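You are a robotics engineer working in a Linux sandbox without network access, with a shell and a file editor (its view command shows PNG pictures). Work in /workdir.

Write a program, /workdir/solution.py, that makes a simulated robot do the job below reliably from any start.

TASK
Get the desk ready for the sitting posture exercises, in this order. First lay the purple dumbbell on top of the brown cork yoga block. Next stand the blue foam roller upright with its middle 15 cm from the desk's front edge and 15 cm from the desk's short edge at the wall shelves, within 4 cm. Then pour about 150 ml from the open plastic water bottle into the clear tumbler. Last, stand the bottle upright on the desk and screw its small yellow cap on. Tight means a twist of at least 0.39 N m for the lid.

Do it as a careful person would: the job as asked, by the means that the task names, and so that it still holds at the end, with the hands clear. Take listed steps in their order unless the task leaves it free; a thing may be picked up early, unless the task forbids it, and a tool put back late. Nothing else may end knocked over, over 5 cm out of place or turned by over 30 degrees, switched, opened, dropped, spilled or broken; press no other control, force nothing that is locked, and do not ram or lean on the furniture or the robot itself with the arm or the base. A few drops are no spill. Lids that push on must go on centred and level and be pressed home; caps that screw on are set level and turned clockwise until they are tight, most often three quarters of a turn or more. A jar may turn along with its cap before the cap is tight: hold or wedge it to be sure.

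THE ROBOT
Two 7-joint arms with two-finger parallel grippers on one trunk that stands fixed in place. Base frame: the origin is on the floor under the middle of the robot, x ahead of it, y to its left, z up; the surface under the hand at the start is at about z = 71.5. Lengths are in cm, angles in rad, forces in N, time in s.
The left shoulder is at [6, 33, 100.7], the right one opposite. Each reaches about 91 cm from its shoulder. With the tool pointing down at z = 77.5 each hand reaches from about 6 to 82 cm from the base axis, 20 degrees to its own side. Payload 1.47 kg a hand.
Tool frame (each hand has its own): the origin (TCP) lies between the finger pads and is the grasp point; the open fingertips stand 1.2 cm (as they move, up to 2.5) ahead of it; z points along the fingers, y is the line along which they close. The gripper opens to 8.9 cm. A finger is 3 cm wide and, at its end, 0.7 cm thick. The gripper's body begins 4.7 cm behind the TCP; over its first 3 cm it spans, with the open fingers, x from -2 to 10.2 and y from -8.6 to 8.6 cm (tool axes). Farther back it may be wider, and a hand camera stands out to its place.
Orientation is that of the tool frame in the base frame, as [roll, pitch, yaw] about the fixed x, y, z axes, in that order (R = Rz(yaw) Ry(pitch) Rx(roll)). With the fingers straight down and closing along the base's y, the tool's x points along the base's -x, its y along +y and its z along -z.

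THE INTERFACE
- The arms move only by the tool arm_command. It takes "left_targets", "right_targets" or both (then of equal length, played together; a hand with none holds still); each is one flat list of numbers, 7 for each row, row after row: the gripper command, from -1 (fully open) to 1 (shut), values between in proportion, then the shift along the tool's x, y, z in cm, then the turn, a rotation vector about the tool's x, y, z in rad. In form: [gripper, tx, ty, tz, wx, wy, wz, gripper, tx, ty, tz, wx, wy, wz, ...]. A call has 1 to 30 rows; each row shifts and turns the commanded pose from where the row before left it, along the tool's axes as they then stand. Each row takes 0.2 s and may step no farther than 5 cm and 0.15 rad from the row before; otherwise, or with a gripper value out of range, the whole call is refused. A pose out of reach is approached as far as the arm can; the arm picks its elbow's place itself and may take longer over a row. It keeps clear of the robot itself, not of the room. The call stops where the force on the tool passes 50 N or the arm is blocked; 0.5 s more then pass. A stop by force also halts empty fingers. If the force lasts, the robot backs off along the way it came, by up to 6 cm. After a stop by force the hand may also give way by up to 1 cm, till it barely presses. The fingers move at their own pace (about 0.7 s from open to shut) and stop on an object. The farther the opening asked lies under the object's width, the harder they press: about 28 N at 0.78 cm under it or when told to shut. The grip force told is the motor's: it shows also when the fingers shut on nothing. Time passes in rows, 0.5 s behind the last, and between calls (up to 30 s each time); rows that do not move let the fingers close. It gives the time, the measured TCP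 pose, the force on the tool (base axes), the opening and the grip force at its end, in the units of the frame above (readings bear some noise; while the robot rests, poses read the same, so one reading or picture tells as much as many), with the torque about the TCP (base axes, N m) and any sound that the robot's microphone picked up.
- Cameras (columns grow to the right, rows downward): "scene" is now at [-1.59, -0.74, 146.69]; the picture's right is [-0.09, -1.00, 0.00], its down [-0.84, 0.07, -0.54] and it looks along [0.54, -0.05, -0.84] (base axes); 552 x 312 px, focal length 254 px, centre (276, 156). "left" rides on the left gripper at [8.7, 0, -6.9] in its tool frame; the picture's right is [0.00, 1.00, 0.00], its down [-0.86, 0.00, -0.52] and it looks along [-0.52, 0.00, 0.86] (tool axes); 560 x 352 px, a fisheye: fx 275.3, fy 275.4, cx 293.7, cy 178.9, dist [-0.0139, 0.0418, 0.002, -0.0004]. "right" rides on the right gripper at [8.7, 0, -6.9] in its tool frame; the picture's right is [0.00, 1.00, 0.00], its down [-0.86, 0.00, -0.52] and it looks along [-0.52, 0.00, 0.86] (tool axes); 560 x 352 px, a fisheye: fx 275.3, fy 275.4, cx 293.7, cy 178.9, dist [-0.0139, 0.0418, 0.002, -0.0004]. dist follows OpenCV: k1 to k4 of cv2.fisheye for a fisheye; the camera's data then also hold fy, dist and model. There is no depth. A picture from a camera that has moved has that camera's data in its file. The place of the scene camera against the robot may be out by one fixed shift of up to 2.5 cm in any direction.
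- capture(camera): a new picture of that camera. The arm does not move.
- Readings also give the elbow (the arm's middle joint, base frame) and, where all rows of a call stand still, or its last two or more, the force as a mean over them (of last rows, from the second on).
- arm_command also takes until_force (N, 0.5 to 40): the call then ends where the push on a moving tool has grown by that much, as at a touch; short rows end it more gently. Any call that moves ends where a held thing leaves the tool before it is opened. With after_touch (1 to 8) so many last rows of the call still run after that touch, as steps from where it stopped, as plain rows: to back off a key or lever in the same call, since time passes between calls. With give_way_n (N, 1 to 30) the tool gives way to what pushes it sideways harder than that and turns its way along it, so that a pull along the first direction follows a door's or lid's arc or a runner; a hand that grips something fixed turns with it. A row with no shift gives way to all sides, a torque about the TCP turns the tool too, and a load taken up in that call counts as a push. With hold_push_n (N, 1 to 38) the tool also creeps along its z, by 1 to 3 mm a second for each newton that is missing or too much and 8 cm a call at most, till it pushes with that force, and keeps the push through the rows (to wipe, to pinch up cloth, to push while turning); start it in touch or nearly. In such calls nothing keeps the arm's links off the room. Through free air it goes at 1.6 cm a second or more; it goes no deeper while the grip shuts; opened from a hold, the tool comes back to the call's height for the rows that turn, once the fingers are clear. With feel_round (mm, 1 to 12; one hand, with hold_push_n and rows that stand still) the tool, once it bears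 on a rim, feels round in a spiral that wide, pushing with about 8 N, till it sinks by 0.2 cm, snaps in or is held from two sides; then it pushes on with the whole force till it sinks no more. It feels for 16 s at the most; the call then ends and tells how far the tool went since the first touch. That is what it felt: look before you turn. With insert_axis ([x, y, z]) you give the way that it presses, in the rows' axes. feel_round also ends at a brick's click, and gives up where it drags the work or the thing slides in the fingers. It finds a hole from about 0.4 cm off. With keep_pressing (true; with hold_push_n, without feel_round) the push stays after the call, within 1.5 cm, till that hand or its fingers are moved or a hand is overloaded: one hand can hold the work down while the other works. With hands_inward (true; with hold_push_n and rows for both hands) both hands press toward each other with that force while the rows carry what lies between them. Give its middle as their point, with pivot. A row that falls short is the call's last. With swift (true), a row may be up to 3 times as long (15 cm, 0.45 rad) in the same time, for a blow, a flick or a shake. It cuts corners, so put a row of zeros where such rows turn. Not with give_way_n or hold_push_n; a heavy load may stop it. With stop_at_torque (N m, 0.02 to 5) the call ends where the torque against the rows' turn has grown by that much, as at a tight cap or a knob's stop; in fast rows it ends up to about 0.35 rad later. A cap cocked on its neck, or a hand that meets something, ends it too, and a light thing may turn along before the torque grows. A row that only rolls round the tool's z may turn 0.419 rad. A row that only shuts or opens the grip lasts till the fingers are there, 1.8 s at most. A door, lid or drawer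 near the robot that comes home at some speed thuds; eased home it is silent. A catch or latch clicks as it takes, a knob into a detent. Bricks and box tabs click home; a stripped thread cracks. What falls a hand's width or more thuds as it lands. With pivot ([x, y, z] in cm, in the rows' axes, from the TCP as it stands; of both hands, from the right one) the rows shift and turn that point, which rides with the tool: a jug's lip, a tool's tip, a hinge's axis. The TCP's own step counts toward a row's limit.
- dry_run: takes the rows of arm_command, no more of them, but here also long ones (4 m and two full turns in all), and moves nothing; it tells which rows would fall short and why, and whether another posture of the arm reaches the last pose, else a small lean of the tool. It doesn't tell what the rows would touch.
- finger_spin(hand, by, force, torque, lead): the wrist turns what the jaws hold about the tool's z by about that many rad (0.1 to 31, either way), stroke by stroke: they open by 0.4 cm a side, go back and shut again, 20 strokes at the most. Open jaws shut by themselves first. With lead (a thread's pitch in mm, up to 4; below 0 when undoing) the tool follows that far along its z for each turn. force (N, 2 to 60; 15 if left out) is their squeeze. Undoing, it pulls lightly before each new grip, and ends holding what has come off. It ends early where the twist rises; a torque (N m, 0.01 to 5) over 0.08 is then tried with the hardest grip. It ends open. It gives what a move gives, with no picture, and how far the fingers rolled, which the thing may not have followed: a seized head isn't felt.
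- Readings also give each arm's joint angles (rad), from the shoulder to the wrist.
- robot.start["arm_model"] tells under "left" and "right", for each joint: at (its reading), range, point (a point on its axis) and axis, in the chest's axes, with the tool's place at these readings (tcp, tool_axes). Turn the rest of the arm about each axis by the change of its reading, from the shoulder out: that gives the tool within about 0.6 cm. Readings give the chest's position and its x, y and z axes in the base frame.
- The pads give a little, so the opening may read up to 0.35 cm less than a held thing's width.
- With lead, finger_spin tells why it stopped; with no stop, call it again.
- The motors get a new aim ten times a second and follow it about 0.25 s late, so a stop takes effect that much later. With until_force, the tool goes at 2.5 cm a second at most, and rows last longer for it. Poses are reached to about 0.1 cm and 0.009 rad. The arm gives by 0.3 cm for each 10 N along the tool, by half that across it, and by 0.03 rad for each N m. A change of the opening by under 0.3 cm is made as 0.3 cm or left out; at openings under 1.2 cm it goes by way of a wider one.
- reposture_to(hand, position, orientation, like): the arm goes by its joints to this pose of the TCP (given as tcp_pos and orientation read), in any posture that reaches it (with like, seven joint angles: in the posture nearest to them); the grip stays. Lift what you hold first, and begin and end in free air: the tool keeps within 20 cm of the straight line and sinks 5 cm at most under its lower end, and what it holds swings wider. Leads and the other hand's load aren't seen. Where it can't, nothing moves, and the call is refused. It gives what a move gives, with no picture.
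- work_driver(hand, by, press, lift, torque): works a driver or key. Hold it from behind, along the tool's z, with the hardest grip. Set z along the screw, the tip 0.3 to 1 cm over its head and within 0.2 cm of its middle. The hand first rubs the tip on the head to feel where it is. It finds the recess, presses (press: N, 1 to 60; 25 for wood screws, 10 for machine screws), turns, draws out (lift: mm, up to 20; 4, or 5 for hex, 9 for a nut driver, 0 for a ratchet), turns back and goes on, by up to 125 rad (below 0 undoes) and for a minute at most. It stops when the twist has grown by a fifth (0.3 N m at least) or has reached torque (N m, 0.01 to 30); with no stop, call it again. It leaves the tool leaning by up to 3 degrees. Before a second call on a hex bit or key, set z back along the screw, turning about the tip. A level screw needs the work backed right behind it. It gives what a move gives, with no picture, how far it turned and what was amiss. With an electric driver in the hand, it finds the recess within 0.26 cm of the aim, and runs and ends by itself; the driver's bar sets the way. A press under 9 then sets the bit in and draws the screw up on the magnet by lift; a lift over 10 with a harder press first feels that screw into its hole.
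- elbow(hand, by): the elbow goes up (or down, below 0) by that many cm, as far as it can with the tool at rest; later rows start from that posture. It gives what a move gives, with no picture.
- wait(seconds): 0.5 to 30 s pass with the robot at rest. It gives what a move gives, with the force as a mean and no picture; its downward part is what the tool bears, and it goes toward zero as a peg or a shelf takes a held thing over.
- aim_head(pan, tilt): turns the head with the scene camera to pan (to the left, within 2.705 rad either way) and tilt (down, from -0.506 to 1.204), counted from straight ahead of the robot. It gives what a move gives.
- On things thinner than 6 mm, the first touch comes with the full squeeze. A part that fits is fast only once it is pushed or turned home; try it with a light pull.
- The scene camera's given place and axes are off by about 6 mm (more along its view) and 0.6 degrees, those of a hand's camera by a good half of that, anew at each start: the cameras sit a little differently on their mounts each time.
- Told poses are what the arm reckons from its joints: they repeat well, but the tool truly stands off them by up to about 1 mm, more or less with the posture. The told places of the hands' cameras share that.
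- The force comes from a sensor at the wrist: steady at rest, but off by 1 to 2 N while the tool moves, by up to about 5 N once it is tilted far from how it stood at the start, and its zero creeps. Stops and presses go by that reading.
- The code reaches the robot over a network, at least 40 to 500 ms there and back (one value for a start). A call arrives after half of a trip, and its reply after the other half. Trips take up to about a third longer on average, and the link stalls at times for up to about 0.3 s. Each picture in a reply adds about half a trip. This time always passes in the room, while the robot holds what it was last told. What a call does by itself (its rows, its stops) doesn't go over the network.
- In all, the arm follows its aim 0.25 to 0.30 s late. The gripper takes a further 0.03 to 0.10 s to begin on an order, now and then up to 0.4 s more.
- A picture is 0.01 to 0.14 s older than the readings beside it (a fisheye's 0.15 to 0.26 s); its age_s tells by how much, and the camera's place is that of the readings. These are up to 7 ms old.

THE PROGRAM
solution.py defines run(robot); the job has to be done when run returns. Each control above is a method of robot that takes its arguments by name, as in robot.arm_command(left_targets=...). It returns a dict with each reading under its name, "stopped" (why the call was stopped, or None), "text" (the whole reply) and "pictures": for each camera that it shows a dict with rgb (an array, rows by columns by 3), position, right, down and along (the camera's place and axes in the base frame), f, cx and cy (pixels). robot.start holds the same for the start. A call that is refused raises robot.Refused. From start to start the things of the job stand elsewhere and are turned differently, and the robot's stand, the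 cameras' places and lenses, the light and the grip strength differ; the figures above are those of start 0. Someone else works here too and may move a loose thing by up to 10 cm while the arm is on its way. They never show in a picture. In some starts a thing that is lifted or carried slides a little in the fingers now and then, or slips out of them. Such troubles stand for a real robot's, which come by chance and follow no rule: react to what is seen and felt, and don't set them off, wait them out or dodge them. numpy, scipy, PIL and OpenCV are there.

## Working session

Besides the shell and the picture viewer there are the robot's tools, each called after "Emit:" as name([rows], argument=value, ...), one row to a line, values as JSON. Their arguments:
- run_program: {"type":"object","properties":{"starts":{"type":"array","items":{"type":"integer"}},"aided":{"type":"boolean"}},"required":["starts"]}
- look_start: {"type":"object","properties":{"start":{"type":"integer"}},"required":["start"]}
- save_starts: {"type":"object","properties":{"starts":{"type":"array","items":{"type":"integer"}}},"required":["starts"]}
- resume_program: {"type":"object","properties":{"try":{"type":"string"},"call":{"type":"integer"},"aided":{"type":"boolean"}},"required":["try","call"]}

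Start 0 reads:
clock: 0.0
left_tcp_pos: [37.04, 12.69, 115.58]
left_orientation: [3.141, 0.0, 3.14]
left_force: [0.0, 0.0, 0.0]
left_wrist_torque: [0.0, 0.0, 0.0]
left_gripper_width: 8.89
left_grasp_force: 0.0
left_joint angles: [0.916, -0.332, -0.26, 1.819, -0.084, 1.644, -2.478]
left_elbow: [4.2, 37.61, 130.1]
right_tcp_pos: [40.18, -28.42, 109.5]
right_orientation: [-3.14, 0.002, -3.141]
right_force: [0.0, 0.0, 0.0]
right_wrist_torque: [0.0, 0.0, 0.0]
right_gripper_width: 8.89
right_grasp_force: 0.1
right_joint angles: [1.482, -0.867, -0.819, 2.054, -0.602, 1.731, -2.375]
right_elbow: [7.99, -53.3, 122.4]
chest position: [-0.0, -0.02, 100.7]
chest axes: [[1.0, -0.0002, 0.0], [0.0002, 1.0, 0.0], [0.0, 0.0, 1.0]]
head pan, tilt: [-0.086, 0.998]
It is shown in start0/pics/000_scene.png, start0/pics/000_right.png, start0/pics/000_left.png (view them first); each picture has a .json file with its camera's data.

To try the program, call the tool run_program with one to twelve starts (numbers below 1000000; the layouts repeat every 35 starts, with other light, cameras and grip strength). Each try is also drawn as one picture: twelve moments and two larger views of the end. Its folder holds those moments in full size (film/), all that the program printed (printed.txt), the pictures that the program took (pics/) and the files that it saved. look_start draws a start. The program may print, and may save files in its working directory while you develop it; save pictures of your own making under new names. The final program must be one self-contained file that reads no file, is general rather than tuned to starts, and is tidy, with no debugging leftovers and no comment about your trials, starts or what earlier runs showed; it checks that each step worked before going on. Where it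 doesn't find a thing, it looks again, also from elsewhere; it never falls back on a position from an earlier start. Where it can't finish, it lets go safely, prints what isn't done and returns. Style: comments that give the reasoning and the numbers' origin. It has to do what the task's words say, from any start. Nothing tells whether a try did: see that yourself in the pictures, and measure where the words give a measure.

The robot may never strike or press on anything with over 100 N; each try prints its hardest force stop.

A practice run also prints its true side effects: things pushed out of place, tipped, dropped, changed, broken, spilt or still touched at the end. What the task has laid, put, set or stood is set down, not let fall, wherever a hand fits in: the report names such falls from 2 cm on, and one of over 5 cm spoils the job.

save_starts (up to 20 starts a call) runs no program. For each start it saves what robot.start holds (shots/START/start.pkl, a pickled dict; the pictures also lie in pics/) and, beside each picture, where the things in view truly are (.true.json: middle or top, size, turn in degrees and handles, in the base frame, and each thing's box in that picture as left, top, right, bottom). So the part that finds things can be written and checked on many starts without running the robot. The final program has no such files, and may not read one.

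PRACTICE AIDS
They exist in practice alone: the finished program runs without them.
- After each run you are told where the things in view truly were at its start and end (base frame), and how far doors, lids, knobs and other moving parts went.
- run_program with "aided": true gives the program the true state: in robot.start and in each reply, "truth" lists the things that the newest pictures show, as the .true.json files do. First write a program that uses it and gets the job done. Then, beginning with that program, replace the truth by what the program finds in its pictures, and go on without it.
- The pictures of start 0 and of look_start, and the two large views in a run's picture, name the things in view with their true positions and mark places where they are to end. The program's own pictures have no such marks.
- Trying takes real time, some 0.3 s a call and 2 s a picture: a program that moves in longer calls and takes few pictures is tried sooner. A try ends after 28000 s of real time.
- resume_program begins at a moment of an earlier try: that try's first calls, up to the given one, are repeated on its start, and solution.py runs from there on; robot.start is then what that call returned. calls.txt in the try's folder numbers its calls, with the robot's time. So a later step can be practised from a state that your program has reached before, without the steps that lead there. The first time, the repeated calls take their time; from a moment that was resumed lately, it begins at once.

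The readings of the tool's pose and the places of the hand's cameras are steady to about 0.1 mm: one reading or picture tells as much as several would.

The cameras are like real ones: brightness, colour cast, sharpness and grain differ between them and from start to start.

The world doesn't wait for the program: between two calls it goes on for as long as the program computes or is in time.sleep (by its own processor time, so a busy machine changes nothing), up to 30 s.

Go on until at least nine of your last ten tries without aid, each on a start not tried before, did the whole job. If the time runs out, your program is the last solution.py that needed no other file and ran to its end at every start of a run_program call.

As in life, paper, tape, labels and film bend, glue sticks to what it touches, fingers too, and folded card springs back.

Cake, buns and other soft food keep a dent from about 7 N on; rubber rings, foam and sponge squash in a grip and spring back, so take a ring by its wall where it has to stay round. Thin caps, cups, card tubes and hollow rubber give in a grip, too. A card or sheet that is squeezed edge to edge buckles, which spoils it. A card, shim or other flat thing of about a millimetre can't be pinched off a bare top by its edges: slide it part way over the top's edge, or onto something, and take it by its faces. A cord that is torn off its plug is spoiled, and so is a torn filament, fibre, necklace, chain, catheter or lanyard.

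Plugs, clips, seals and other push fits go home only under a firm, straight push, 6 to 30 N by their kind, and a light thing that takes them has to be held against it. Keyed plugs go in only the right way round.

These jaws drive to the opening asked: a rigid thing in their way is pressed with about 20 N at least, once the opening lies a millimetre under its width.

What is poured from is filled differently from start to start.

```bash
cd /workdir; ls -laR . | head -50; cat start0/pics/*.json; nproc; free -g; python3 -V; pip list 2>/dev/null
```

```text
.:
total 16
drwxr-xr-x  4 agent agent 4096 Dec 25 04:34 .
drwxr-xr-x 22 root  root  4096 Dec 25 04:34 ..
drwxr-xr-x  2 agent agent 4096 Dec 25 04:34 pics
drwxr-xr-x  3 agent agent 4096 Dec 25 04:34 start0

./pics:
total 8
drwxr-xr-x 2 agent agent 4096 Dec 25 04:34 .
drwxr-xr-x 4 agent agent 4096 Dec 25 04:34 ..

./start0:
total 12
drwxr-xr-x 3 agent agent 4096 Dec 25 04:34 .
drwxr-xr-x 4 agent agent 4096 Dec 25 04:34 ..
drwxr-xr-x 2 agent agent 4096 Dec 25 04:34 pics

./start0/pics:
total 872
drwxr-xr-x 2 agent agent   4096 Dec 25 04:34 .
drwxr-xr-x 3 agent agent   4096 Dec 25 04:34 ..
-rw-r--r-- 1 agent agent    269 Jan  1  1970 000_left.json
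-rw-r--r-- 1 agent agent 303977 Jan  1  1970 000_left.png
-rw-r--r-- 1 agent agent    270 Jan  1  1970 000_right.json
-rw-r--r-- 1 agent agent 285158 Jan  1  1970 000_right.png
-rw-r--r-- 1 agent agent    196 Jan  1  1970 000_scene.json
-rw-r--r-- 1 agent agent 274433 Jan  1  1970 000_scene.png
{"position": [28.31, 12.57, 122.57], "right": [-0.0007, 1.0, 0.0001], "down": [0.8562, 0.0005, 0.5166], "along": [0.5166, 0.0004, -0.8562], "f": 275.3, "cx": 293.7, "cy": 178.9, "fy": 275.4, "dist": [-0.0139, 0.0418, 0.002, -0.0004], "model": "fisheye", "age_s": 0.223}{"position": [31.49, -28.4, 116.49], "right": [-0.0025, 1.0, -0.0014], "down": [0.8557, 0.0028, 0.5174], "along": [0.5174, 0.0001, -0.8557], "f": 275.3, "cx": 293.7, "cy": 178.9, "fy": 275.4, "dist": [-0.0139, 0.0418, 0.002, -0.0004], "model": "fisheye", "age_s": 0.227}{"position": [-1.59, -0.74, 146.69], "right": [-0.0853, -0.9964, 0.0], "down": [-0.8379, 0.0717, -0.5411], "along": [0.5391, -0.0461, -0.841], "f": 254.0, "cx": 276.0, "cy": 156.0, "age_s": 0.098}2
               total        used        free      shared  buff/cache   available
Mem:               3           0           3           0           0           3
Swap:              0           0           0
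Python 3.13.15
```

View /workdir/start0/pics/000_scene.png

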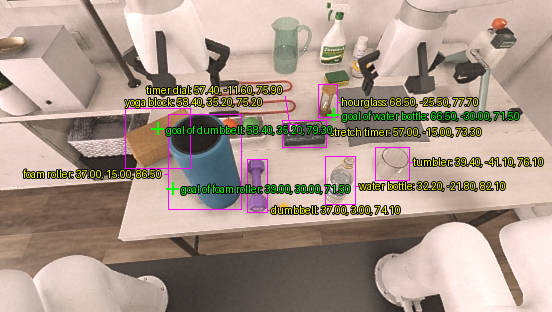

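View /workdir/start0/pics/000_right.png

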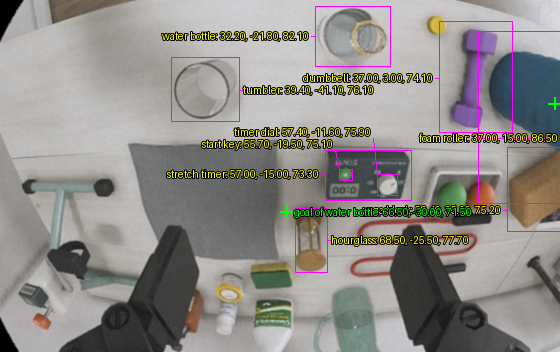

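View /workdir/start0/pics/000_left.png

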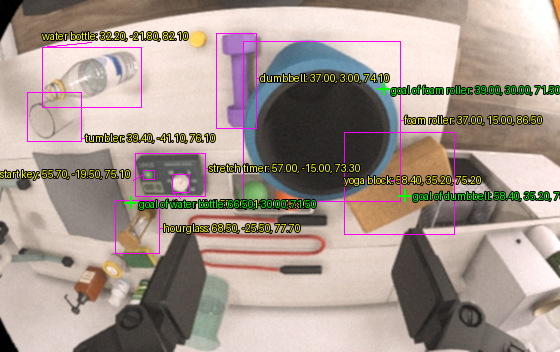

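Emit:
save_starts(starts=[0,1,2,3,4,5,6,7,8,9,10,11,12,13,14,15,16,17,18,19])

```text
shots/0: start.pkl, pics/000_scene.true.json, pics/000_right.true.json, pics/000_left.true.json
shots/1: start.pkl, pics/000_scene.true.json, pics/000_right.true.json, pics/000_left.true.json
shots/2: start.pkl, pics/000_scene.true.json, pics/000_right.true.json, pics/000_left.true.json
shots/3: start.pkl, pics/000_scene.true.json, pics/000_right.true.json, pics/000_left.true.json
shots/4: start.pkl, pics/000_scene.true.json, pics/000_right.true.json, pics/000_left.true.json
shots/5: start.pkl, pics/000_scene.true.json, pics/000_right.true.json, pics/000_left.true.json
shots/6: start.pkl, pics/000_scene.true.json, pics/000_right.true.json, pics/000_left.true.json
shots/7: start.pkl, pics/000_scene.true.json, pics/000_right.true.json, pics/000_left.true.json
start 8: the simulator could not run this start; take another
shots/9: start.pkl, pics/000_scene.true.json, pics/000_right.true.json, pics/000_left.true.json
shots/10: start.pkl, pics/000_scene.true.json, pics/000_right.true.json, pics/000_left.true.json
shots/11: start.pkl, pics/000_scene.true.json, pics/000_right.true.json, pics/000_left.true.json
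shots/12: start.pkl, pics/000_scene.true.json, pics/000_right.true.json, pics/000_left.true.json
shots/13: start.pkl, pics/000_scene.true.json, pics/000_right.true.json, pics/000_left.true.json
start 14: the simulator could not run this start; take another
shots/15: start.pkl, pics/000_scene.true.json, pics/000_right.true.json, pics/000_left.true.json
shots/16: start.pkl, pics/000_scene.true.json, pics/000_right.true.json, pics/000_left.true.json
shots/17: start.pkl, pics/000_scene.true.json, pics/000_right.true.json, pics/000_left.true.json
shots/18: start.pkl, pics/000_scene.true.json, pics/000_right.true.json, pics/000_left.true.json
shots/19: start.pkl, pics/000_scene.true.json, pics/000_right.true.json, pics/000_left.true.json
```

Emit:
look_start(start=1)

```text
clock: 0.0
left_tcp_pos: [42.35, 18.62, 106.03]
left_orientation: [3.136, 0.0, 3.14]
left_force: [0.0, 0.0, 0.0]
left_wrist_torque: [0.0, 0.0, 0.0]
left_gripper_width: 8.87
left_grasp_force: 0.1
left_joint angles: [1.414, -0.483, -0.824, 2.063, -0.354, 1.435, -2.44]
left_elbow: [8.2, 43.89, 128.29]
right_tcp_pos: [43.46, -25.38, 110.14]
right_orientation: [3.14, 0.0, -3.141]
right_force: [0.0, 0.0, 0.0]
right_wrist_torque: [0.0, 0.0, 0.0]
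right_gripper_width: 8.87
right_grasp_force: 0.0
right_joint angles: [1.585, -0.726, -0.922, 1.939, -0.559, 1.674, -2.4]
right_elbow: [10.4, -50.0, 124.7]
chest position: [-0.0, -0.0, 100.72]
chest axes: [[1.0, -0.0002, 0.0], [0.0002, 1.0, 0.0], [0.0, 0.0, 1.0]]
head pan, tilt: [-0.021, 0.885]
pictures: runs/002_start1/pics/000_scene.png, runs/002_start1/pics/000_right.png, runs/002_start1/pics/000_left.png
```

Emit:
save_starts(starts=[20,21,22,23,24,25,26,27,28,29,30,31,32,33,34,43,49,35,36,37])

```text
shots/20: start.pkl, pics/000_scene.true.json, pics/000_right.true.json, pics/000_left.true.json
shots/21: start.pkl, pics/000_scene.true.json, pics/000_right.true.json, pics/000_left.true.json
shots/22: start.pkl, pics/000_scene.true.json, pics/000_right.true.json, pics/000_left.true.json
shots/23: start.pkl, pics/000_scene.true.json, pics/000_right.true.json, pics/000_left.true.json
shots/24: start.pkl, pics/000_scene.true.json, pics/000_right.true.json, pics/000_left.true.json
shots/25: start.pkl, pics/000_scene.true.json, pics/000_right.true.json, pics/000_left.true.json
shots/26: start.pkl, pics/000_scene.true.json, pics/000_right.true.json, pics/000_left.true.json
shots/27: start.pkl, pics/000_scene.true.json, pics/000_right.true.json, pics/000_left.true.json
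shots/28: start.pkl, pics/000_scene.true.json, pics/000_right.true.json, pics/000_left.true.json
shots/29: start.pkl, pics/000_scene.true.json, pics/000_right.true.json, pics/000_left.true.json
shots/30: start.pkl, pics/000_scene.true.json, pics/000_right.true.json, pics/000_left.true.json
shots/31: start.pkl, pics/000_scene.true.json, pics/000_right.true.json, pics/000_left.true.json
shots/32: start.pkl, pics/000_scene.true.json, pics/000_right.true.json, pics/000_left.true.json
shots/33: start.pkl, pics/000_scene.true.json, pics/000_right.true.json, pics/000_left.true.json
start 34: the simulator could not run this start; take another
start 43: the simulator could not run this start; take another
start 49: the simulator could not run this start; take another
shots/35: start.pkl, pics/000_scene.true.json, pics/000_right.true.json, pics/000_left.true.json
shots/36: start.pkl, pics/000_scene.true.json, pics/000_right.true.json, pics/000_left.true.json
shots/37: start.pkl, pics/000_scene.true.json, pics/000_right.true.json, pics/000_left.true.json
```

```bash
cd /workdir; ls -R shots/0 runs; cat shots/0/pics/*.true.json; python3 -c "
import pickle
d=pickle.load(open('shots/0/start.pkl','rb'))
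for k,v in d.items():
    if k=='pictures':
        for c,p in v.items(): print(c,{a:(b if a!='rgb' else b.shape) for a,b in p.items()})
    else: print(k,repr(v))
"; python3 -c "import cv2,scipy,numpy;print(cv2.__version__,scipy.__version__,numpy.__version__)"; python3 -c "import matplotlib"; python3 -c "import torch"; python3 -c "import sklearn"
```

```text
runs:
002_start1

runs/002_start1:
pics

runs/002_start1/pics:
000_left.json
000_left.png
000_right.json
000_right.png
000_scene.json
000_scene.png

shots/0:
pics
start.pkl

shots/0/pics:
000_left.json
000_left.png
000_left.true.json
000_right.json
000_right.png
000_right.true.json
000_scene.json
000_scene.png
000_scene.true.json
{"time_s": 0.0, "things": [{"name": "dumbbell", "centre": [37.0, 3.0, 74.1], "size": [16.8, 5.8, 5.2], "yaw": 0.0, "tilt": 0, "foot_top_z": [71.5, 76.7], "handles": [[37.0, 3.0, 74.1]], "box": [216, 33, 256, 128]}, {"name": "yoga block", "centre": [58.4, 35.2, 75.2], "size": [22.8, 12.0, 7.5], "yaw": -59.0, "tilt": 0, "foot_top_z": [71.5, 79.0], "box": [344, 132, 454, 234]}, {"name": "foam roller", "centre": [37.0, 15.0, 86.5], "size": [13.8, 13.8, 30.0], "yaw": -90.0, "tilt": 0, "foot_top_z": [71.5, 101.5], "box": [243, 41, 400, 201]}, {"name": "desk", "top": [66.5, -30.0, 71.5], "size": [146.0, 82.0], "yaw": -90.0}, {"name": "water bottle", "centre": [32.2, -21.8, 82.1], "size": [6.4, 6.4, 21.3], "yaw": -127.0, "tilt": 0, "foot_top_z": [71.5, 92.8], "box": [42, 47, 141, 107]}, {"name": "tumbler", "centre": [39.4, -41.1, 76.1], "size": [8.0, 7.8, 9.2], "yaw": -98.0, "tilt": 0, "foot_top_z": [71.5, 80.7], "box": [27, 92, 81, 141]}, {"name": "start key", "centre": [55.7, -19.5, 75.1], "handles": [[55.7, -19.5, 75.4]], "moves": "slides", "axis": [0.0, 0.0, -1.0], "now": -0.0, "shut_open": [0.0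, 0.2], "box": [143, 170, 154, 179]}, {"name": "timer dial", "centre": [57.4, -11.6, 75.9], "handles": [[57.4, -11.6, 76.0]], "moves": "turns", "axis": [0.0, 0.0, -1.0], "pivot": [57.4, -11.6, 75.0], "now": 0.0, "shut_open": [0.0, 270.0], "box": [172, 174, 189, 192]}, {"name": "stretch timer", "centre": [57.0, -15.0, 73.3], "size": [15.0, 9.0, 3.6], "yaw": -90.0, "tilt": 0, "foot_top_z": [71.5, 75.1], "box": [135, 153, 205, 196]}, {"name": "hourglass", "centre": [68.5, -25.5, 77.7], "size": [5.6, 5.6, 12.5], "yaw": -90.0, "tilt": 0, "foot_top_z": [71.5, 84.0], "box": [115, 200, 159, 253]}]}{"time_s": 0.0, "things": [{"name": "dumbbell", "centre": [37.0, 3.0, 74.1], "size": [16.8, 5.8, 5.2], "yaw": 0.0, "tilt": 0, "foot_top_z": [71.5, 76.7], "handles": [[37.0, 3.0, 74.1]], "box": [439, 21, 512, 132]}, {"name": "yoga block", "centre": [58.4, 35.2, 75.2], "size": [22.8, 12.0, 7.5], "yaw": -59.0, "tilt": 0, "foot_top_z": [71.5, 79.0], "box": [507, 147, 590, 231]}, {"name": "foam roller", "centre": [37.0, 15.0, 86.5], "size": [13.8, 13.8, 30.0], "yaw": -90.0, "tilt": 0, "foot_top_z": [71.5, 101.5], "box": [478, 31, 623, 203]}, {"name": "desk", "top": [66.5, -30.0, 71.5], "size": [146.0, 82.0], "yaw": -90.0}, {"name": "water bottle", "centre": [32.2, -21.8, 82.1], "size": [6.4, 6.4, 21.3], "yaw": -127.0, "tilt": 0, "foot_top_z": [71.5, 92.8], "box": [315, 6, 390, 66]}, {"name": "tumbler", "centre": [39.4, -41.1, 76.1], "size": [8.0, 7.8, 9.2], "yaw": -98.0, "tilt": 0, "foot_top_z": [71.5, 80.7], "box": [171, 57, 239, 121]}, {"name": "start key", "centre": [55.7, -19.5, 75.1], "handles": [[55.7, -19.5, 75.4]], "moves": "slides", "axis": [0.0, 0.0, -1.0], "now": -0.0, "shut_open": [0.0, 0.2], "box": [339, 169, 352, 180]}, {"name": "timer dial", "centre": [57.4, -11.6, 75.9], "handles":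 [[57.4, -11.6, 76.0]], "moves": "turns", "axis": [0.0, 0.0, -1.0], "pivot": [57.4, -11.6, 75.0], "now": 0.0, "shut_open": [0.0, 270.0], "box": [377, 174, 397, 195]}, {"name": "stretch timer", "centre": [57.0, -15.0, 73.3], "size": [15.0, 9.0, 3.6], "yaw": -90.0, "tilt": 0, "foot_top_z": [71.5, 75.1], "box": [325, 150, 411, 200]}, {"name": "hourglass", "centre": [68.5, -25.5, 77.7], "size": [5.6, 5.6, 12.5], "yaw": -90.0, "tilt": 0, "foot_top_z": [71.5, 84.0], "box": [295, 208, 327, 272]}]}{"time_s": 0.0, "things": [{"name": "dumbbell", "centre": [37.0, 3.0, 74.1], "size": [16.8, 5.8, 5.2], "yaw": 0.0, "tilt": 0, "foot_top_z": [71.5, 76.7], "handles": [[37.0, 3.0, 74.1]], "box": [247, 159, 267, 212]}, {"name": "yoga block", "centre": [58.4, 35.2, 75.2], "size": [22.8, 12.0, 7.5], "yaw": -59.0, "tilt": 0, "foot_top_z": [71.5, 79.0], "box": [125, 108, 190, 168]}, {"name": "foam roller", "centre": [37.0, 15.0, 86.5], "size": [13.8, 13.8, 30.0], "yaw": -90.0, "tilt": 0, "foot_top_z": [71.5, 101.5], "box": [168, 114, 241, 209]}, {"name": "desk", "top": [66.5, -30.0, 71.5], "size": [146.0, 82.0], "yaw": -90.0}, {"name": "water bottle", "centre": [32.2, -21.8, 82.1], "size": [6.4, 6.4, 21.3], "yaw": -127.0, "tilt": 0, "foot_top_z": [71.5, 92.8], "box": [325, 156, 355, 204]}, {"name": "tumbler", "centre": [39.4, -41.1, 76.1], "size": [8.0, 7.8, 9.2], "yaw": -98.0, "tilt": 0, "foot_top_z": [71.5, 80.7], "box": [375, 147, 409, 180]}, {"name": "start key", "centre": [55.7, -19.5, 75.1], "handles": [[55.7, -19.5, 75.4]], "moves": "slides", "axis": [0.0, 0.0, -1.0], "now": -0.0, "shut_open": [0.0, 0.2]}, {"name": "timer dial", "centre": [57.4, -11.6, 75.9], "handles": [[57.4, -11.6, 76.0]], "moves": "turns", "axis": [0.0, 0.0, -1.0], "pivot": [57.4, -11.6, 75.0], "now": 0.0, "shut_open":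 [0.0, 270.0], "box": [289, 124, 299, 134]}, {"name": "stretch timer", "centre": [57.0, -15.0, 73.3], "size": [15.0, 9.0, 3.6], "yaw": -90.0, "tilt": 0, "foot_top_z": [71.5, 75.1], "box": [282, 120, 326, 147]}, {"name": "hourglass", "centre": [68.5, -25.5, 77.7], "size": [5.6, 5.6, 12.5], "yaw": -90.0, "tilt": 0, "foot_top_z": [71.5, 84.0], "box": [318, 84, 337, 117]}]}stopped None
text 'clock: 0.0\nleft_tcp_pos: [37.04, 12.69, 115.58]\nleft_orientation: [3.141, 0.0, 3.14]\nleft_force: [0.0, 0.0, 0.0]\nleft_wrist_torque: [0.0, 0.0, 0.0]\nleft_gripper_width: 8.89\nleft_grasp_force: 0.0\nleft_joint angles: [0.916, -0.332, -0.26, 1.819, -0.084, 1.644, -2.478]\nleft_elbow: [4.2, 37.61, 130.1]\nright_tcp_pos: [40.18, -28.42, 109.5]\nright_orientation: [-3.14, 0.002, -3.141]\nright_force: [0.0, 0.0, 0.0]\nright_wrist_torque: [0.0, 0.0, 0.0]\nright_gripper_width: 8.89\nright_grasp_force: 0.1\nright_joint angles: [1.482, -0.867, -0.819, 2.054, -0.602, 1.731, -2.375]\nright_elbow: [7.99, -53.3, 122.4]\nchest position: [-0.0, -0.02, 100.7]\nchest axes: [[1.0, -0.0002, 0.0], [0.0002, 1.0, 0.0], [0.0, 0.0, 1.0]]\nhead pan, tilt: [-0.086, 0.998]'
clock 0.0
left_tcp_pos [37.04, 12.69, 115.58]
left_orientation [3.141, 0.0, 3.14]
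left_force [0.0, 0.0, 0.0]
left_wrist_torque [0.0, 0.0, 0.0]
left_gripper_width 8.89
left_grasp_force 0.0
left_joint angles [0.916, -0.332, -0.26, 1.819, -0.084, 1.644, -2.478]
left_elbow [4.2, 37.61, 130.1]
right_tcp_pos [40.18, -28.42, 109.5]
right_orientation [-3.14, 0.002, -3.141]
right_force [0.0, 0.0, 0.0]
right_wrist_torque [0.0, 0.0, 0.0]
right_gripper_width 8.89
right_grasp_force 0.1
right_joint angles [1.482, -0.867, -0.819, 2.054, -0.602, 1.731, -2.375]
right_elbow [7.99, -53.3, 122.4]
chest position [-0.0, -0.02, 100.7]
chest axes [[1.0, -0.0002, 0.0], [0.0002, 1.0, 0.0], [0.0, 0.0, 1.0]]
head pan, tilt [-0.086, 0.998]
scene {'position': array([ -1.59,  -0.74, 146.69]), 'right': array([-0.0853, -0.9964,  0.    ]), 'down': array([-0.8379,  0.0717, -0.5411]), 'along': array([ 0.5391, -0.0461, -0.841 ]), 'f': 254.0, 'cx': 276.0, 'cy': 156.0, 'age_s': 0.098, 'rgb': (312, 552, 3)}
right {'position': array([ 31.49, -28.4 , 116.49]), 'right': array([-0.0025,  1.    , -0.0014]), 'down': array([0.8557, 0.0028, 0.5174]), 'along': array([ 5.174e-01,  1.000e-04, -8.557e-01]), 'f': 275.3, 'cx': 293.7, 'cy': 178.9, 'fy': 275.4, 'dist': array([-0.0139,  0.0418,  0.002 , -0.0004]), 'model': 'fisheye', 'age_s': 0.227, 'rgb': (352, 560, 3)}
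left {'position': array([ 28.31,  12.57, 122.57]), 'right': array([-7.e-04,  1.e+00,  1.e-04]), 'down': array([8.562e-01, 5.000e-04, 5.166e-01]), 'along': array([ 5.166e-01,  4.000e-04, -8.562e-01]), 'f': 275.3, 'cx': 293.7, 'cy': 178.9, 'fy': 275.4, 'dist': array([-0.0139,  0.0418,  0.002 , -0.0004]), 'model': 'fisheye', 'age_s': 0.223, 'rgb': (352, 560, 3)}
arm_model {'left': {'at': [0.91665, -0.33161, -0.25988, 1.81881, -0.08465, 1.6434, -2.47837], 'range': [[-3.05433, 3.05433], [-2.02458, 2.05949], [-3.05433, 3.05433], [-0.05236, 3.15905], [-3.05433, 3.05433], [-1.65806, 3.10669], [-3.05433, 3.05433]], 'point': [[6.0, 33.0, 0.0], [6.0, 33.0, 0.0], [0.2, 40.57, 27.7], [4.19, 37.58, 29.36], [31.04, 17.39, 39.55], [31.04, 17.39, 39.55], [37.03, 12.71, 29.86]], 'axis': [[0.0, 0.0, -1.0], [0.7936, 0.6085, 0.0], [0.1981, -0.2583, -0.9455], [0.619, 0.7809, -0.0837], [-0.7854, 0.6148, -0.0729], [0.6164, 0.7875, 0.0007], [-0.0007, -0.0003, 1.0]], 'slides': [False, False, False, False, False, False, False], 'tcp': [37.04, 12.71, 14.88], 'tool_axes': [[-1.0, 0.0008, -0.0007], [0.0008, 1.0, 0.0003], [0.0007, 0.0003, -1.0]]}, 'right': {'at': [1.48196, -0.86708, -0.81926, 2.0546, -0.60144, 1.73102, -2.37522], 'range': [[-3.05433, 3.05433], [-2.02458, 2.05949], [-3.05433, 3.05433], [-0.05236, 3.15905], [-3.05433, 3.05433], [-1.65806, 3.10669], [-3.05433, 3.05433]], 'point': [[6.0, -33.0, 0.0], [6.0, -33.0, 0.0], [4.02, -55.25, 18.96], [8.04, -53.28, 21.69], [34.68, -33.67, 33.48], [34.68, -33.67, 33.48], [40.16, -28.4, 23.78]], 'axis': [[0.0, 0.0, 1.0], [-0.9961, 0.0887, 0.0], [-0.0676, -0.7595, 0.647], [-0.6381, 0.5315, 0.5571], [0.7104, 0.6854, 0.1599], [-0.6941, 0.7199, -0.0017], [0.0014, -0.001, -1.0]], 'slides': [False, False, False, False, False, False, False], 'tcp': [40.18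, -28.42, 8.8], 'tool_axes': [[-1.0, -0.0009, -0.0014], [-0.0009, 1.0, -0.001], [0.0014, -0.001, -1.0]]}}
4.12.0 1.16.1 2.3.5Traceback (most recent call last):
  File "<string>", line 1, in <module>
    import matplotlib
ModuleNotFoundError: No module named 'matplotlib'
Traceback (most recent call last):
  File "<string>", line 1, in <module>
    import torch
ModuleNotFoundError: No module named 'torch'
Traceback (most recent call last):
  File "<string>", line 1, in <module>
    import sklearn
ModuleNotFoundError: No module named 'sklearn'
```

```bash
cd /workdir; mkdir -p dev tmp; cat > dev/summ.py <<'E'
import pickle,json,glob,os,numpy as np
def truth(s):
    T={}
    for c in ['scene','left','right']:
        for t in json.load(open(f'/workdir/shots/{s}/pics/000_{c}.true.json'))['things']:
            T[t['name']]=t
    return T
def starts(): return sorted(int(x) for x in os.listdir('/workdir/shots'))
def load(s): return pickle.load(open(f'/workdir/shots/{s}/start.pkl','rb'))
if __name__=='__main__':
  names=set()
  for s in starts():
    T=truth(s); d=load(s); names|=set(T)
    def f(n):
        t=T.get(n)
        if not t: return n+' none'
        return f"{n[:4]} {t.get('centre',t.get('top'))} {t['size']} {t['yaw']:.0f} {t.get('tilt') or ''}"
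    print(s,'|'.join(f(n) for n in ['dumbbell','yoga block','foam roller']))
    print('    ','|'.join(f(n) for n in ['desk','water bottle','tumbler']))
  print(names)
E
python3 dev/summ.py
cat > dev/mont.py <<'E'
import sys,cv2,numpy as np
def mont(files,cols,out,scale=1.0,labels=None):
    ims=[]
    for i,f in enumerate(files):
        im=cv2.imread(f) if isinstance(f,str) else f.copy()
        if scale!=1: im=cv2.resize(im,None,fx=scale,fy=scale,interpolation=cv2.INTER_CUBIC if scale>1 else cv2.INTER_AREA)
        l=labels[i] if labels else (f[-28:] if isinstance(f,str) else '')
        cv2.putText(im,str(l),(3,14),0,0.45,(0,0,0),3);cv2.putText(im,str(l),(3,14),0,0.45,(0,255,255),1)
        ims.append(im)
    h=max(i.shape[0] for i in ims);w=max(i.shape[1] for i in ims)
    rows=(len(ims)+cols-1)//cols
    M=np.zeros((rows*h,cols*w,3),np.uint8)
    for k,im in enumerate(ims):
        M[k//cols*h:k//cols*h+im.shape[0],k%cols*w:k%cols*w+im.shape[1]]=im
    cv2.imwrite(out,M)
if __name__=='__main__':
    mont(sys.argv[4:],int(sys.argv[2]),sys.argv[1],float(sys.argv[3]))
E
python3 dev/mont.py tmp/a.png 3 1 shots/{0,1,2,3,4,5,6,7,9,10,11,12}/pics/000_scene.png
```

```text
0 dumb [37.0, 3.0, 74.1] [16.8, 5.8, 5.2] 0 |yoga [58.4, 35.2, 75.2] [22.8, 12.0, 7.5] -59 |foam [37.0, 15.0, 86.5] [13.8, 13.8, 30.0] -90 
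     desk [66.5, -30.0, 71.5] [146.0, 82.0] -90 |wate [32.2, -21.8, 82.1] [6.4, 6.4, 21.3] -127 |tumb [39.4, -41.1, 76.1] [8.0, 7.8, 9.2] -98 
1 dumb [44.2, 0.1, 74.1] [16.8, 5.8, 5.2] -163 |yoga [74.1, 35.4, 75.2] [22.8, 12.0, 7.5] -137 |foam [45.7, 15.3, 86.5] [13.8, 13.8, 30.0] -99 
     desk [66.5, -30.0, 71.5] [146.0, 82.0] -90 |wate [45.8, -10.5, 82.1] [6.4, 6.4, 21.3] -88 |tumb [33.7, -44.8, 76.1] [8.0, 7.8, 9.2] 41 
2 dumb [39.5, 8.1, 74.1] [16.8, 5.8, 5.2] -3 |yoga [82.9, 38.1, 75.2] [22.8, 12.0, 7.5] -8 |foam [41.6, 27.3, 86.5] [13.8, 13.8, 30.0] 46 
     desk [71.5, -25.0, 71.5] [146.0, 82.0] -90 |wate [35.3, -14.6, 82.1] [6.4, 6.4, 21.3] 100 |tumb [41.4, -32.3, 76.1] [8.0, 7.8, 9.2] 17 
3 dumb [37.0, -2.0, 74.1] [16.8, 5.8, 5.2] 0 |yoga [54.7, 27.8, 75.2] [22.8, 12.0, 7.5] 94 |foam [37.0, 10.0, 86.5] [13.8, 13.8, 30.0] -90 
     desk [66.5, -35.0, 71.5] [146.0, 82.0] -90 |wate [44.3, -10.6, 82.1] [6.4, 6.4, 21.3] -80 |tumb [45.4, -27.9, 76.1] [8.0, 7.8, 9.2] -95 
4 dumb [37.0, 3.0, 74.1] [16.8, 5.8, 5.2] 0 |yoga [55.3, 36.1, 75.2] [22.8, 12.0, 7.5] 103 |foam [37.0, 15.0, 86.5] [13.8, 13.8, 30.0] -90 
     desk [66.5, -30.0, 71.5] [146.0, 82.0] -90 |wate [31.6, -13.2, 82.1] [6.4, 6.4, 21.3] 121 |tumb [42.2, -15.9, 76.1] [8.0, 7.8, 9.2] 75 
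5 dumb [42.0, 3.0, 74.1] [16.8, 5.8, 5.2] 0 |yoga [81.4, 29.4, 75.2] [22.8, 12.0, 7.5] 175 |foam [37.6, 18.6, 86.5] [13.8, 13.8, 30.0] 56 
     desk [71.5, -30.0, 71.5] [146.0, 82.0] -90 |wate [42.8, -17.7, 82.1] [6.4, 6.4, 21.3] -3 |tumb [46.9, -44.0, 76.1] [8.0, 7.8, 9.2] 80 
6 dumb [37.0, -2.0, 74.1] [16.8, 5.8, 5.2] 0 |yoga [72.3, 29.7, 75.2] [22.8, 12.0, 7.5] 120 |foam [40.6, 16.1, 86.5] [13.8, 13.8, 30.0] -88 
     desk [66.5, -35.0, 71.5] [146.0, 82.0] -90 |wate [36.2, -13.0, 82.1] [6.4, 6.4, 21.3] -148 |tumb [40.0, -30.4, 76.1] [8.0, 7.8, 9.2] 127 
7 dumb [42.0, 3.0, 74.1] [16.8, 5.8, 5.2] 0 |yoga [74.3, 33.2, 75.2] [22.8, 12.0, 7.5] 168 |foam [49.2, 15.0, 86.5] [13.8, 13.8, 30.0] 172 
     desk [71.5, -30.0, 71.5] [146.0, 82.0] -90 |wate [42.7, -12.0, 82.1] [6.4, 6.4, 21.3] -85 |tumb [45.9, -25.4, 76.1] [8.0, 7.8, 9.2] 154 
9 dumb [50.6, -2.4, 74.1] [16.8, 5.8, 5.2] 1 |yoga [78.8, 32.1, 75.2] [22.8, 12.0, 7.5] 179 |foam [43.7, 20.3, 86.5] [13.8, 13.8, 30.0] -80 
     desk [71.5, -30.0, 71.5] [146.0, 82.0] -90 |wate [46.6, -14.0, 82.1] [6.4, 6.4, 21.3] -97 |tumb [33.9, -43.1, 76.1] [8.0, 7.8, 9.2] 129 
10 dumb [33.4, 1.7, 74.1] [16.8, 5.8, 5.2] 0 |yoga [76.4, 30.5, 75.2] [22.8, 12.0, 7.5] 5 |foam [42.7, 18.9, 86.5] [13.8, 13.8, 30.0] 44 
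     desk [66.5, -30.0, 71.5] [146.0, 82.0] -90 |wate [41.6, -7.0, 82.1] [6.4, 6.4, 21.3] 179 |tumb [35.5, -18.0, 76.1] [8.0, 7.8, 9.2] 179 
11 dumb [38.4, -2.0, 74.1] [16.8, 5.8, 5.2] -167 |yoga [65.6, 29.3, 75.2] [22.8, 12.0, 7.5] -2 |foam [30.8, 13.4, 86.5] [13.8, 13.8, 30.0] 31 
     desk [66.5, -35.0, 71.5] [146.0, 82.0] -90 |wate [35.2, -14.8, 82.1] [6.4, 6.4, 21.3] -89 |tumb [31.0, -40.5, 76.1] [8.0, 7.8, 9.2] 99 
12 dumb [32.0, 3.0, 74.1] [16.8, 5.8, 5.2] 0 |yoga [57.6, 35.6, 75.2] [22.8, 12.0, 7.5] 58 |foam [25.7, 17.7, 86.5] [13.8, 13.8, 30.0] -63 
     desk [61.5, -30.0, 71.5] [146.0, 82.0] -90 |wate [31.6, -10.8, 82.1] [6.4, 6.4, 21.3] 40 |tumb [35.5, -29.0, 76.1] [8.0, 7.8, 9.2] 83 
13 dumb [37.0, 3.0, 74.1] [16.8, 5.8, 5.2] 0 |yoga [66.5, 39.3, 75.2] [22.8, 12.0, 7.5] -9 |foam [43.9, 17.3, 86.5] [13.8, 13.8, 30.0] 109 
     desk [66.5, -30.0, 71.5] [146.0, 82.0] -90 |wate [34.7, -16.5, 82.1] [6.4, 6.4, 21.3] 106 |tumb [29.3, -27.7, 76.1] [8.0, 7.8, 9.2] 71 
15 dumb [40.0, -2.0, 74.1] [16.8, 5.8, 5.2] 176 |yoga [70.2, 30.6, 75.2] [22.8, 12.0, 7.5] 66 |foam [38.6, 16.0, 86.5] [13.8, 13.8, 30.0] -107 
     desk [61.5, -35.0, 71.5] [146.0, 82.0] -90 |wate [30.4, -23.8, 82.1] [6.4, 6.4, 21.3] -141 |tumb [36.2, -48.7, 76.1] [8.0, 7.8, 9.2] -5 
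16 dumb [54.0, 3.2, 74.1] [16.8, 5.8, 5.2] 99 |yoga [82.4, 33.0, 75.2] [22.8, 12.0, 7.5] 179 |foam [38.3, 18.0, 86.5] [13.8, 13.8, 30.0] 28 
     desk [71.5, -35.0, 71.5] [146.0, 82.0] -90 |wate [33.7, -24.5, 82.1] [6.4, 6.4, 21.3] -98 |tumb [45.5, -30.4, 76.1] [8.0, 7.8, 9.2] -169 
17 dumb [40.2, -11.7, 74.1] [16.8, 5.8, 5.2] 0 |yoga [64.7, 31.5, 75.2] [22.8, 12.0, 7.5] -175 |foam [42.7, 38.7, 86.5] [13.8, 13.8, 30.0] -93 
     desk [66.5, -30.0, 71.5] [146.0, 82.0] -90 |wate [46.9, 14.3, 82.1] [6.4, 6.4, 21.3] 68 |tumb [34.0, -28.1, 76.1] [8.0, 7.8, 9.2] 117 
18 dumb [55.0, 1.0, 74.1] [16.8, 5.8, 5.2] 93 |yoga [79.0, 28.6, 75.2] [22.8, 12.0, 7.5] 28 |foam [42.2, 12.7, 86.5] [13.8, 13.8, 30.0] -9 
     desk [71.5, -35.0, 71.5] [146.0, 82.0] -90 |wate [41.4, -17.7, 82.1] [6.4, 6.4, 21.3] 143 |tumb [42.3, -37.6, 76.1] [8.0, 7.8, 9.2] 168 
19 dumb [32.0, -2.0, 74.1] [16.8, 5.8, 5.2] 0 |yoga [72.4, 29.3, 75.2] [22.8, 12.0, 7.5] -9 |foam [36.1, 13.6, 86.5] [13.8, 13.8, 30.0] 177 
     desk [61.5, -35.0, 71.5] [146.0, 82.0] -90 |wate [39.1, -12.0, 82.1] [6.4, 6.4, 21.3] -40 |tumb [28.0, -32.7, 76.1] [8.0, 7.8, 9.2] -171 
20 dumb [37.0, -2.0, 74.1] [16.8, 5.8, 5.2] 0 |yoga [56.2, 30.8, 75.2] [22.8, 12.0, 7.5] -84 |foam [39.3, 15.4, 86.5] [13.8, 13.8, 30.0] -92 
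     desk [66.5, -35.0, 71.5] [146.0, 82.0] -90 |wate [36.3, -17.3, 82.1] [6.4, 6.4, 21.3] 1 |tumb [30.8, -27.0, 76.1] [8.0, 7.8, 9.2] 74 
21 dumb [42.0, 3.0, 74.1] [16.8, 5.8, 5.2] 0 |yoga [85.1, 36.1, 75.2] [22.8, 12.0, 7.5] 157 |foam [40.1, 20.8, 86.5] [13.8, 13.8, 30.0] -136 
     desk [71.5, -30.0, 71.5] [146.0, 82.0] -90 |wate [35.1, -20.4, 82.1] [6.4, 6.4, 21.3] 35 |tumb [44.7, -36.5, 76.1] [8.0, 7.8, 9.2] 30 
22 dumb [34.6, 1.9, 74.1] [16.8, 5.8, 5.2] 5 |yoga [67.9, 32.9, 75.2] [22.8, 12.0, 7.5] -30 |foam [39.1, 22.6, 86.5] [13.8, 13.8, 30.0] -128 
     desk [66.5, -30.0, 71.5] [146.0, 82.0] -90 |wate [43.7, -11.2, 82.1] [6.4, 6.4, 21.3] -171 |tumb [36.9, -27.7, 76.1] [8.0, 7.8, 9.2] 162 
23 dumb [32.0, -2.0, 74.1] [16.8, 5.8, 5.2] 0 |yoga [60.3, 30.1, 75.2] [22.8, 12.0, 7.5] 129 |foam [29.6, 14.1, 86.5] [13.8, 13.8, 30.0] -65 
     desk [61.5, -35.0, 71.5] [146.0, 82.0] -90 |wate [41.2, -21.2, 82.1] [6.4, 6.4, 21.3] 31 |tumb [25.8, -23.3, 76.1] [8.0, 7.8, 9.2] -25 
24 dumb [42.0, 3.0, 74.1] [16.8, 5.8, 5.2] 0 |yoga [83.4, 36.1, 75.2] [22.8, 12.0, 7.5] -52 |foam [47.9, 18.8, 86.5] [13.8, 13.8, 30.0] -101 
     desk [71.5, -30.0, 71.5] [146.0, 82.0] -90 |wate [33.2, -13.8, 82.1] [6.4, 6.4, 21.3] 38 |tumb [33.5, -27.1, 76.1] [8.0, 7.8, 9.2] -138 
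25 dumb [37.0, 3.0, 74.1] [16.8, 5.8, 5.2] 0 |yoga [73.4, 36.1, 75.2] [22.8, 12.0, 7.5] -41 |foam [35.2, 17.9, 86.5] [13.8, 13.8, 30.0] -47 
     desk [66.5, -30.0, 71.5] [146.0, 82.0] -90 |wate [42.3, -9.9, 82.1] [6.4, 6.4, 21.3] 65 |tumb [34.6, -33.4, 76.1] [8.0, 7.8, 9.2] 175 
26 dumb [45.0, 2.5, 74.1] [16.8, 5.8, 5.2] 1 |yoga [60.2, 34.6, 75.2] [22.8, 12.0, 7.5] 89 |foam [34.1, 15.8, 86.5] [13.8, 13.8, 30.0] -176 
     desk [71.5, -30.0, 71.5] [146.0, 82.0] -90 |wate [36.7, -17.9, 82.1] [6.4, 6.4, 21.3] -12 |tumb [42.8, -33.1, 76.1] [8.0, 7.8, 9.2] -171 
27 dumb [37.0, 3.0, 74.1] [16.8, 5.8, 5.2] 0 |yoga [74.6, 36.0, 75.2] [22.8, 12.0, 7.5] 38 |foam [39.1, 16.6, 86.5] [13.8, 13.8, 30.0] -114 
     desk [66.5, -30.0, 71.5] [146.0, 82.0] -90 |wate [38.1, -11.1, 82.1] [6.4, 6.4, 21.3] -95 |tumb [28.4, -34.1, 76.1] [8.0, 7.8, 9.2] 150 
28 dumb [33.2, 14.0, 74.1] [16.8, 5.8, 5.2] -146 |yoga [73.5, 42.0, 75.2] [22.8, 12.0, 7.5] -9 |foam [32.6, 41.2, 86.5] [13.8, 13.8, 30.0] 30 
     desk [66.5, -25.0, 71.5] [146.0, 82.0] -90 |wate [40.3, -3.9, 82.1] [6.4, 6.4, 21.3] 64 |tumb [39.6, -26.0, 76.1] [8.0, 7.8, 9.2] 55 
29 dumb [52.2, -21.6, 74.1] [16.8, 5.8, 5.2] 90 |yoga [75.6, 30.5, 75.2] [22.8, 12.0, 7.5] -123 |foam [36.7, 14.6, 86.5] [13.8, 13.8, 30.0] 146 
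     desk [71.5, -35.0, 71.5] [146.0, 82.0] -90 |wate [45.6, -4.7, 82.1] [6.4, 6.4, 21.3] 55 |tumb [34.6, -44.8, 76.1] [8.0, 7.8, 9.2] 61 
30 dumb [41.4, -3.9, 74.1] [16.8, 5.8, 5.2] -160 |yoga [62.0, 26.0, 75.2] [22.8, 12.0, 7.5] -90 |foam [45.7, 14.9, 86.5] [13.8, 13.8, 30.0] -101 
     desk [66.5, -35.0, 71.5] [146.0, 82.0] -90 |wate [43.9, -21.8, 82.1] [6.4, 6.4, 21.3] 21 |tumb [28.5, -22.6, 76.1] [8.0, 7.8, 9.2] 153 
31 dumb [42.0, 3.0, 74.1] [16.8, 5.8, 5.2] 0 |yoga [65.5, 35.4, 75.2] [22.8, 12.0, 7.5] 40 |foam [43.2, 17.0, 86.5] [13.8, 13.8, 30.0] 94 
     desk [71.5, -30.0, 71.5] [146.0, 82.0] -90 |wate [48.9, -6.2, 82.1] [6.4, 6.4, 21.3] -88 |tumb [44.6, -42.6, 76.1] [8.0, 7.8, 9.2] -144 
32 dumb [41.4, -15.1, 74.1] [16.8, 5.8, 5.2] -179 |yoga [62.0, 29.9, 75.2] [22.8, 12.0, 7.5] -43 |foam [36.6, 15.2, 86.5] [13.8, 13.8, 30.0] 87 
     desk [66.5, -35.0, 71.5] [146.0, 82.0] -90 |wate [28.9, -34.1, 82.1] [6.4, 6.4, 21.3] 171 |tumb [43.8, -28.4, 76.1] [8.0, 7.8, 9.2] 5 
33 dumb [54.2, 5.5, 74.1] [16.8, 5.8, 5.2] 88 |yoga [84.5, 26.5, 75.2] [22.8, 12.0, 7.5] -171 |foam [35.3, 16.7, 86.5] [13.8, 13.8, 30.0] 11 
     desk [71.5, -35.0, 71.5] [146.0, 82.0] -90 |wate [51.5, -15.4, 82.1] [6.4, 6.4, 21.3] 79 |tumb [43.2, -37.0, 76.1] [8.0, 7.8, 9.2] 158 
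35 dumb [37.0, 3.0, 74.1] [16.8, 5.8, 5.2] 0 |yoga [58.4, 35.2, 75.2] [22.8, 12.0, 7.5] -59 |foam [37.0, 15.0, 86.5] [13.8, 13.8, 30.0] -90 
     desk [66.5, -30.0, 71.5] [146.0, 82.0] -90 |wate [32.2, -21.8, 82.1] [6.4, 6.4, 21.3] -127 |tumb [39.4, -41.1, 76.1] [8.0, 7.8, 9.2] -98 
36 dumb [44.2, 0.1, 74.1] [16.8, 5.8, 5.2] -163 |yoga [74.1, 35.4, 75.2] [22.8, 12.0, 7.5] -137 |foam [45.7, 15.3, 86.5] [13.8, 13.8, 30.0] -99 
     desk [66.5, -30.0, 71.5] [146.0, 82.0] -90 |wate [45.8, -10.5, 82.1] [6.4, 6.4, 21.3] -88 |tumb [33.7, -44.8, 76.1] [8.0, 7.8, 9.2] 41 
37 dumb [39.5, 8.1, 74.1] [16.8, 5.8, 5.2] -3 |yoga [82.9, 38.1, 75.2] [22.8, 12.0, 7.5] -8 |foam [41.6, 27.3, 86.5] [13.8, 13.8, 30.0] 46 
     desk [71.5, -25.0, 71.5] [146.0, 82.0] -90 |wate [35.3, -14.6, 82.1] [6.4, 6.4, 21.3] 100 |tumb [41.4, -32.3, 76.1] [8.0, 7.8, 9.2] 17 
{'tumbler', 'hourglass', 'massage ball', 'water bottle', 'start key', 'dumbbell', 'sponge', 'face cloth', 'timer dial', 'stretch timer', 'left pedal', 'desk', 'ball tray', 'yoga block', 'foam roller', 'spray bottle trigger', 'resistance tube grip', 'lid'}
```

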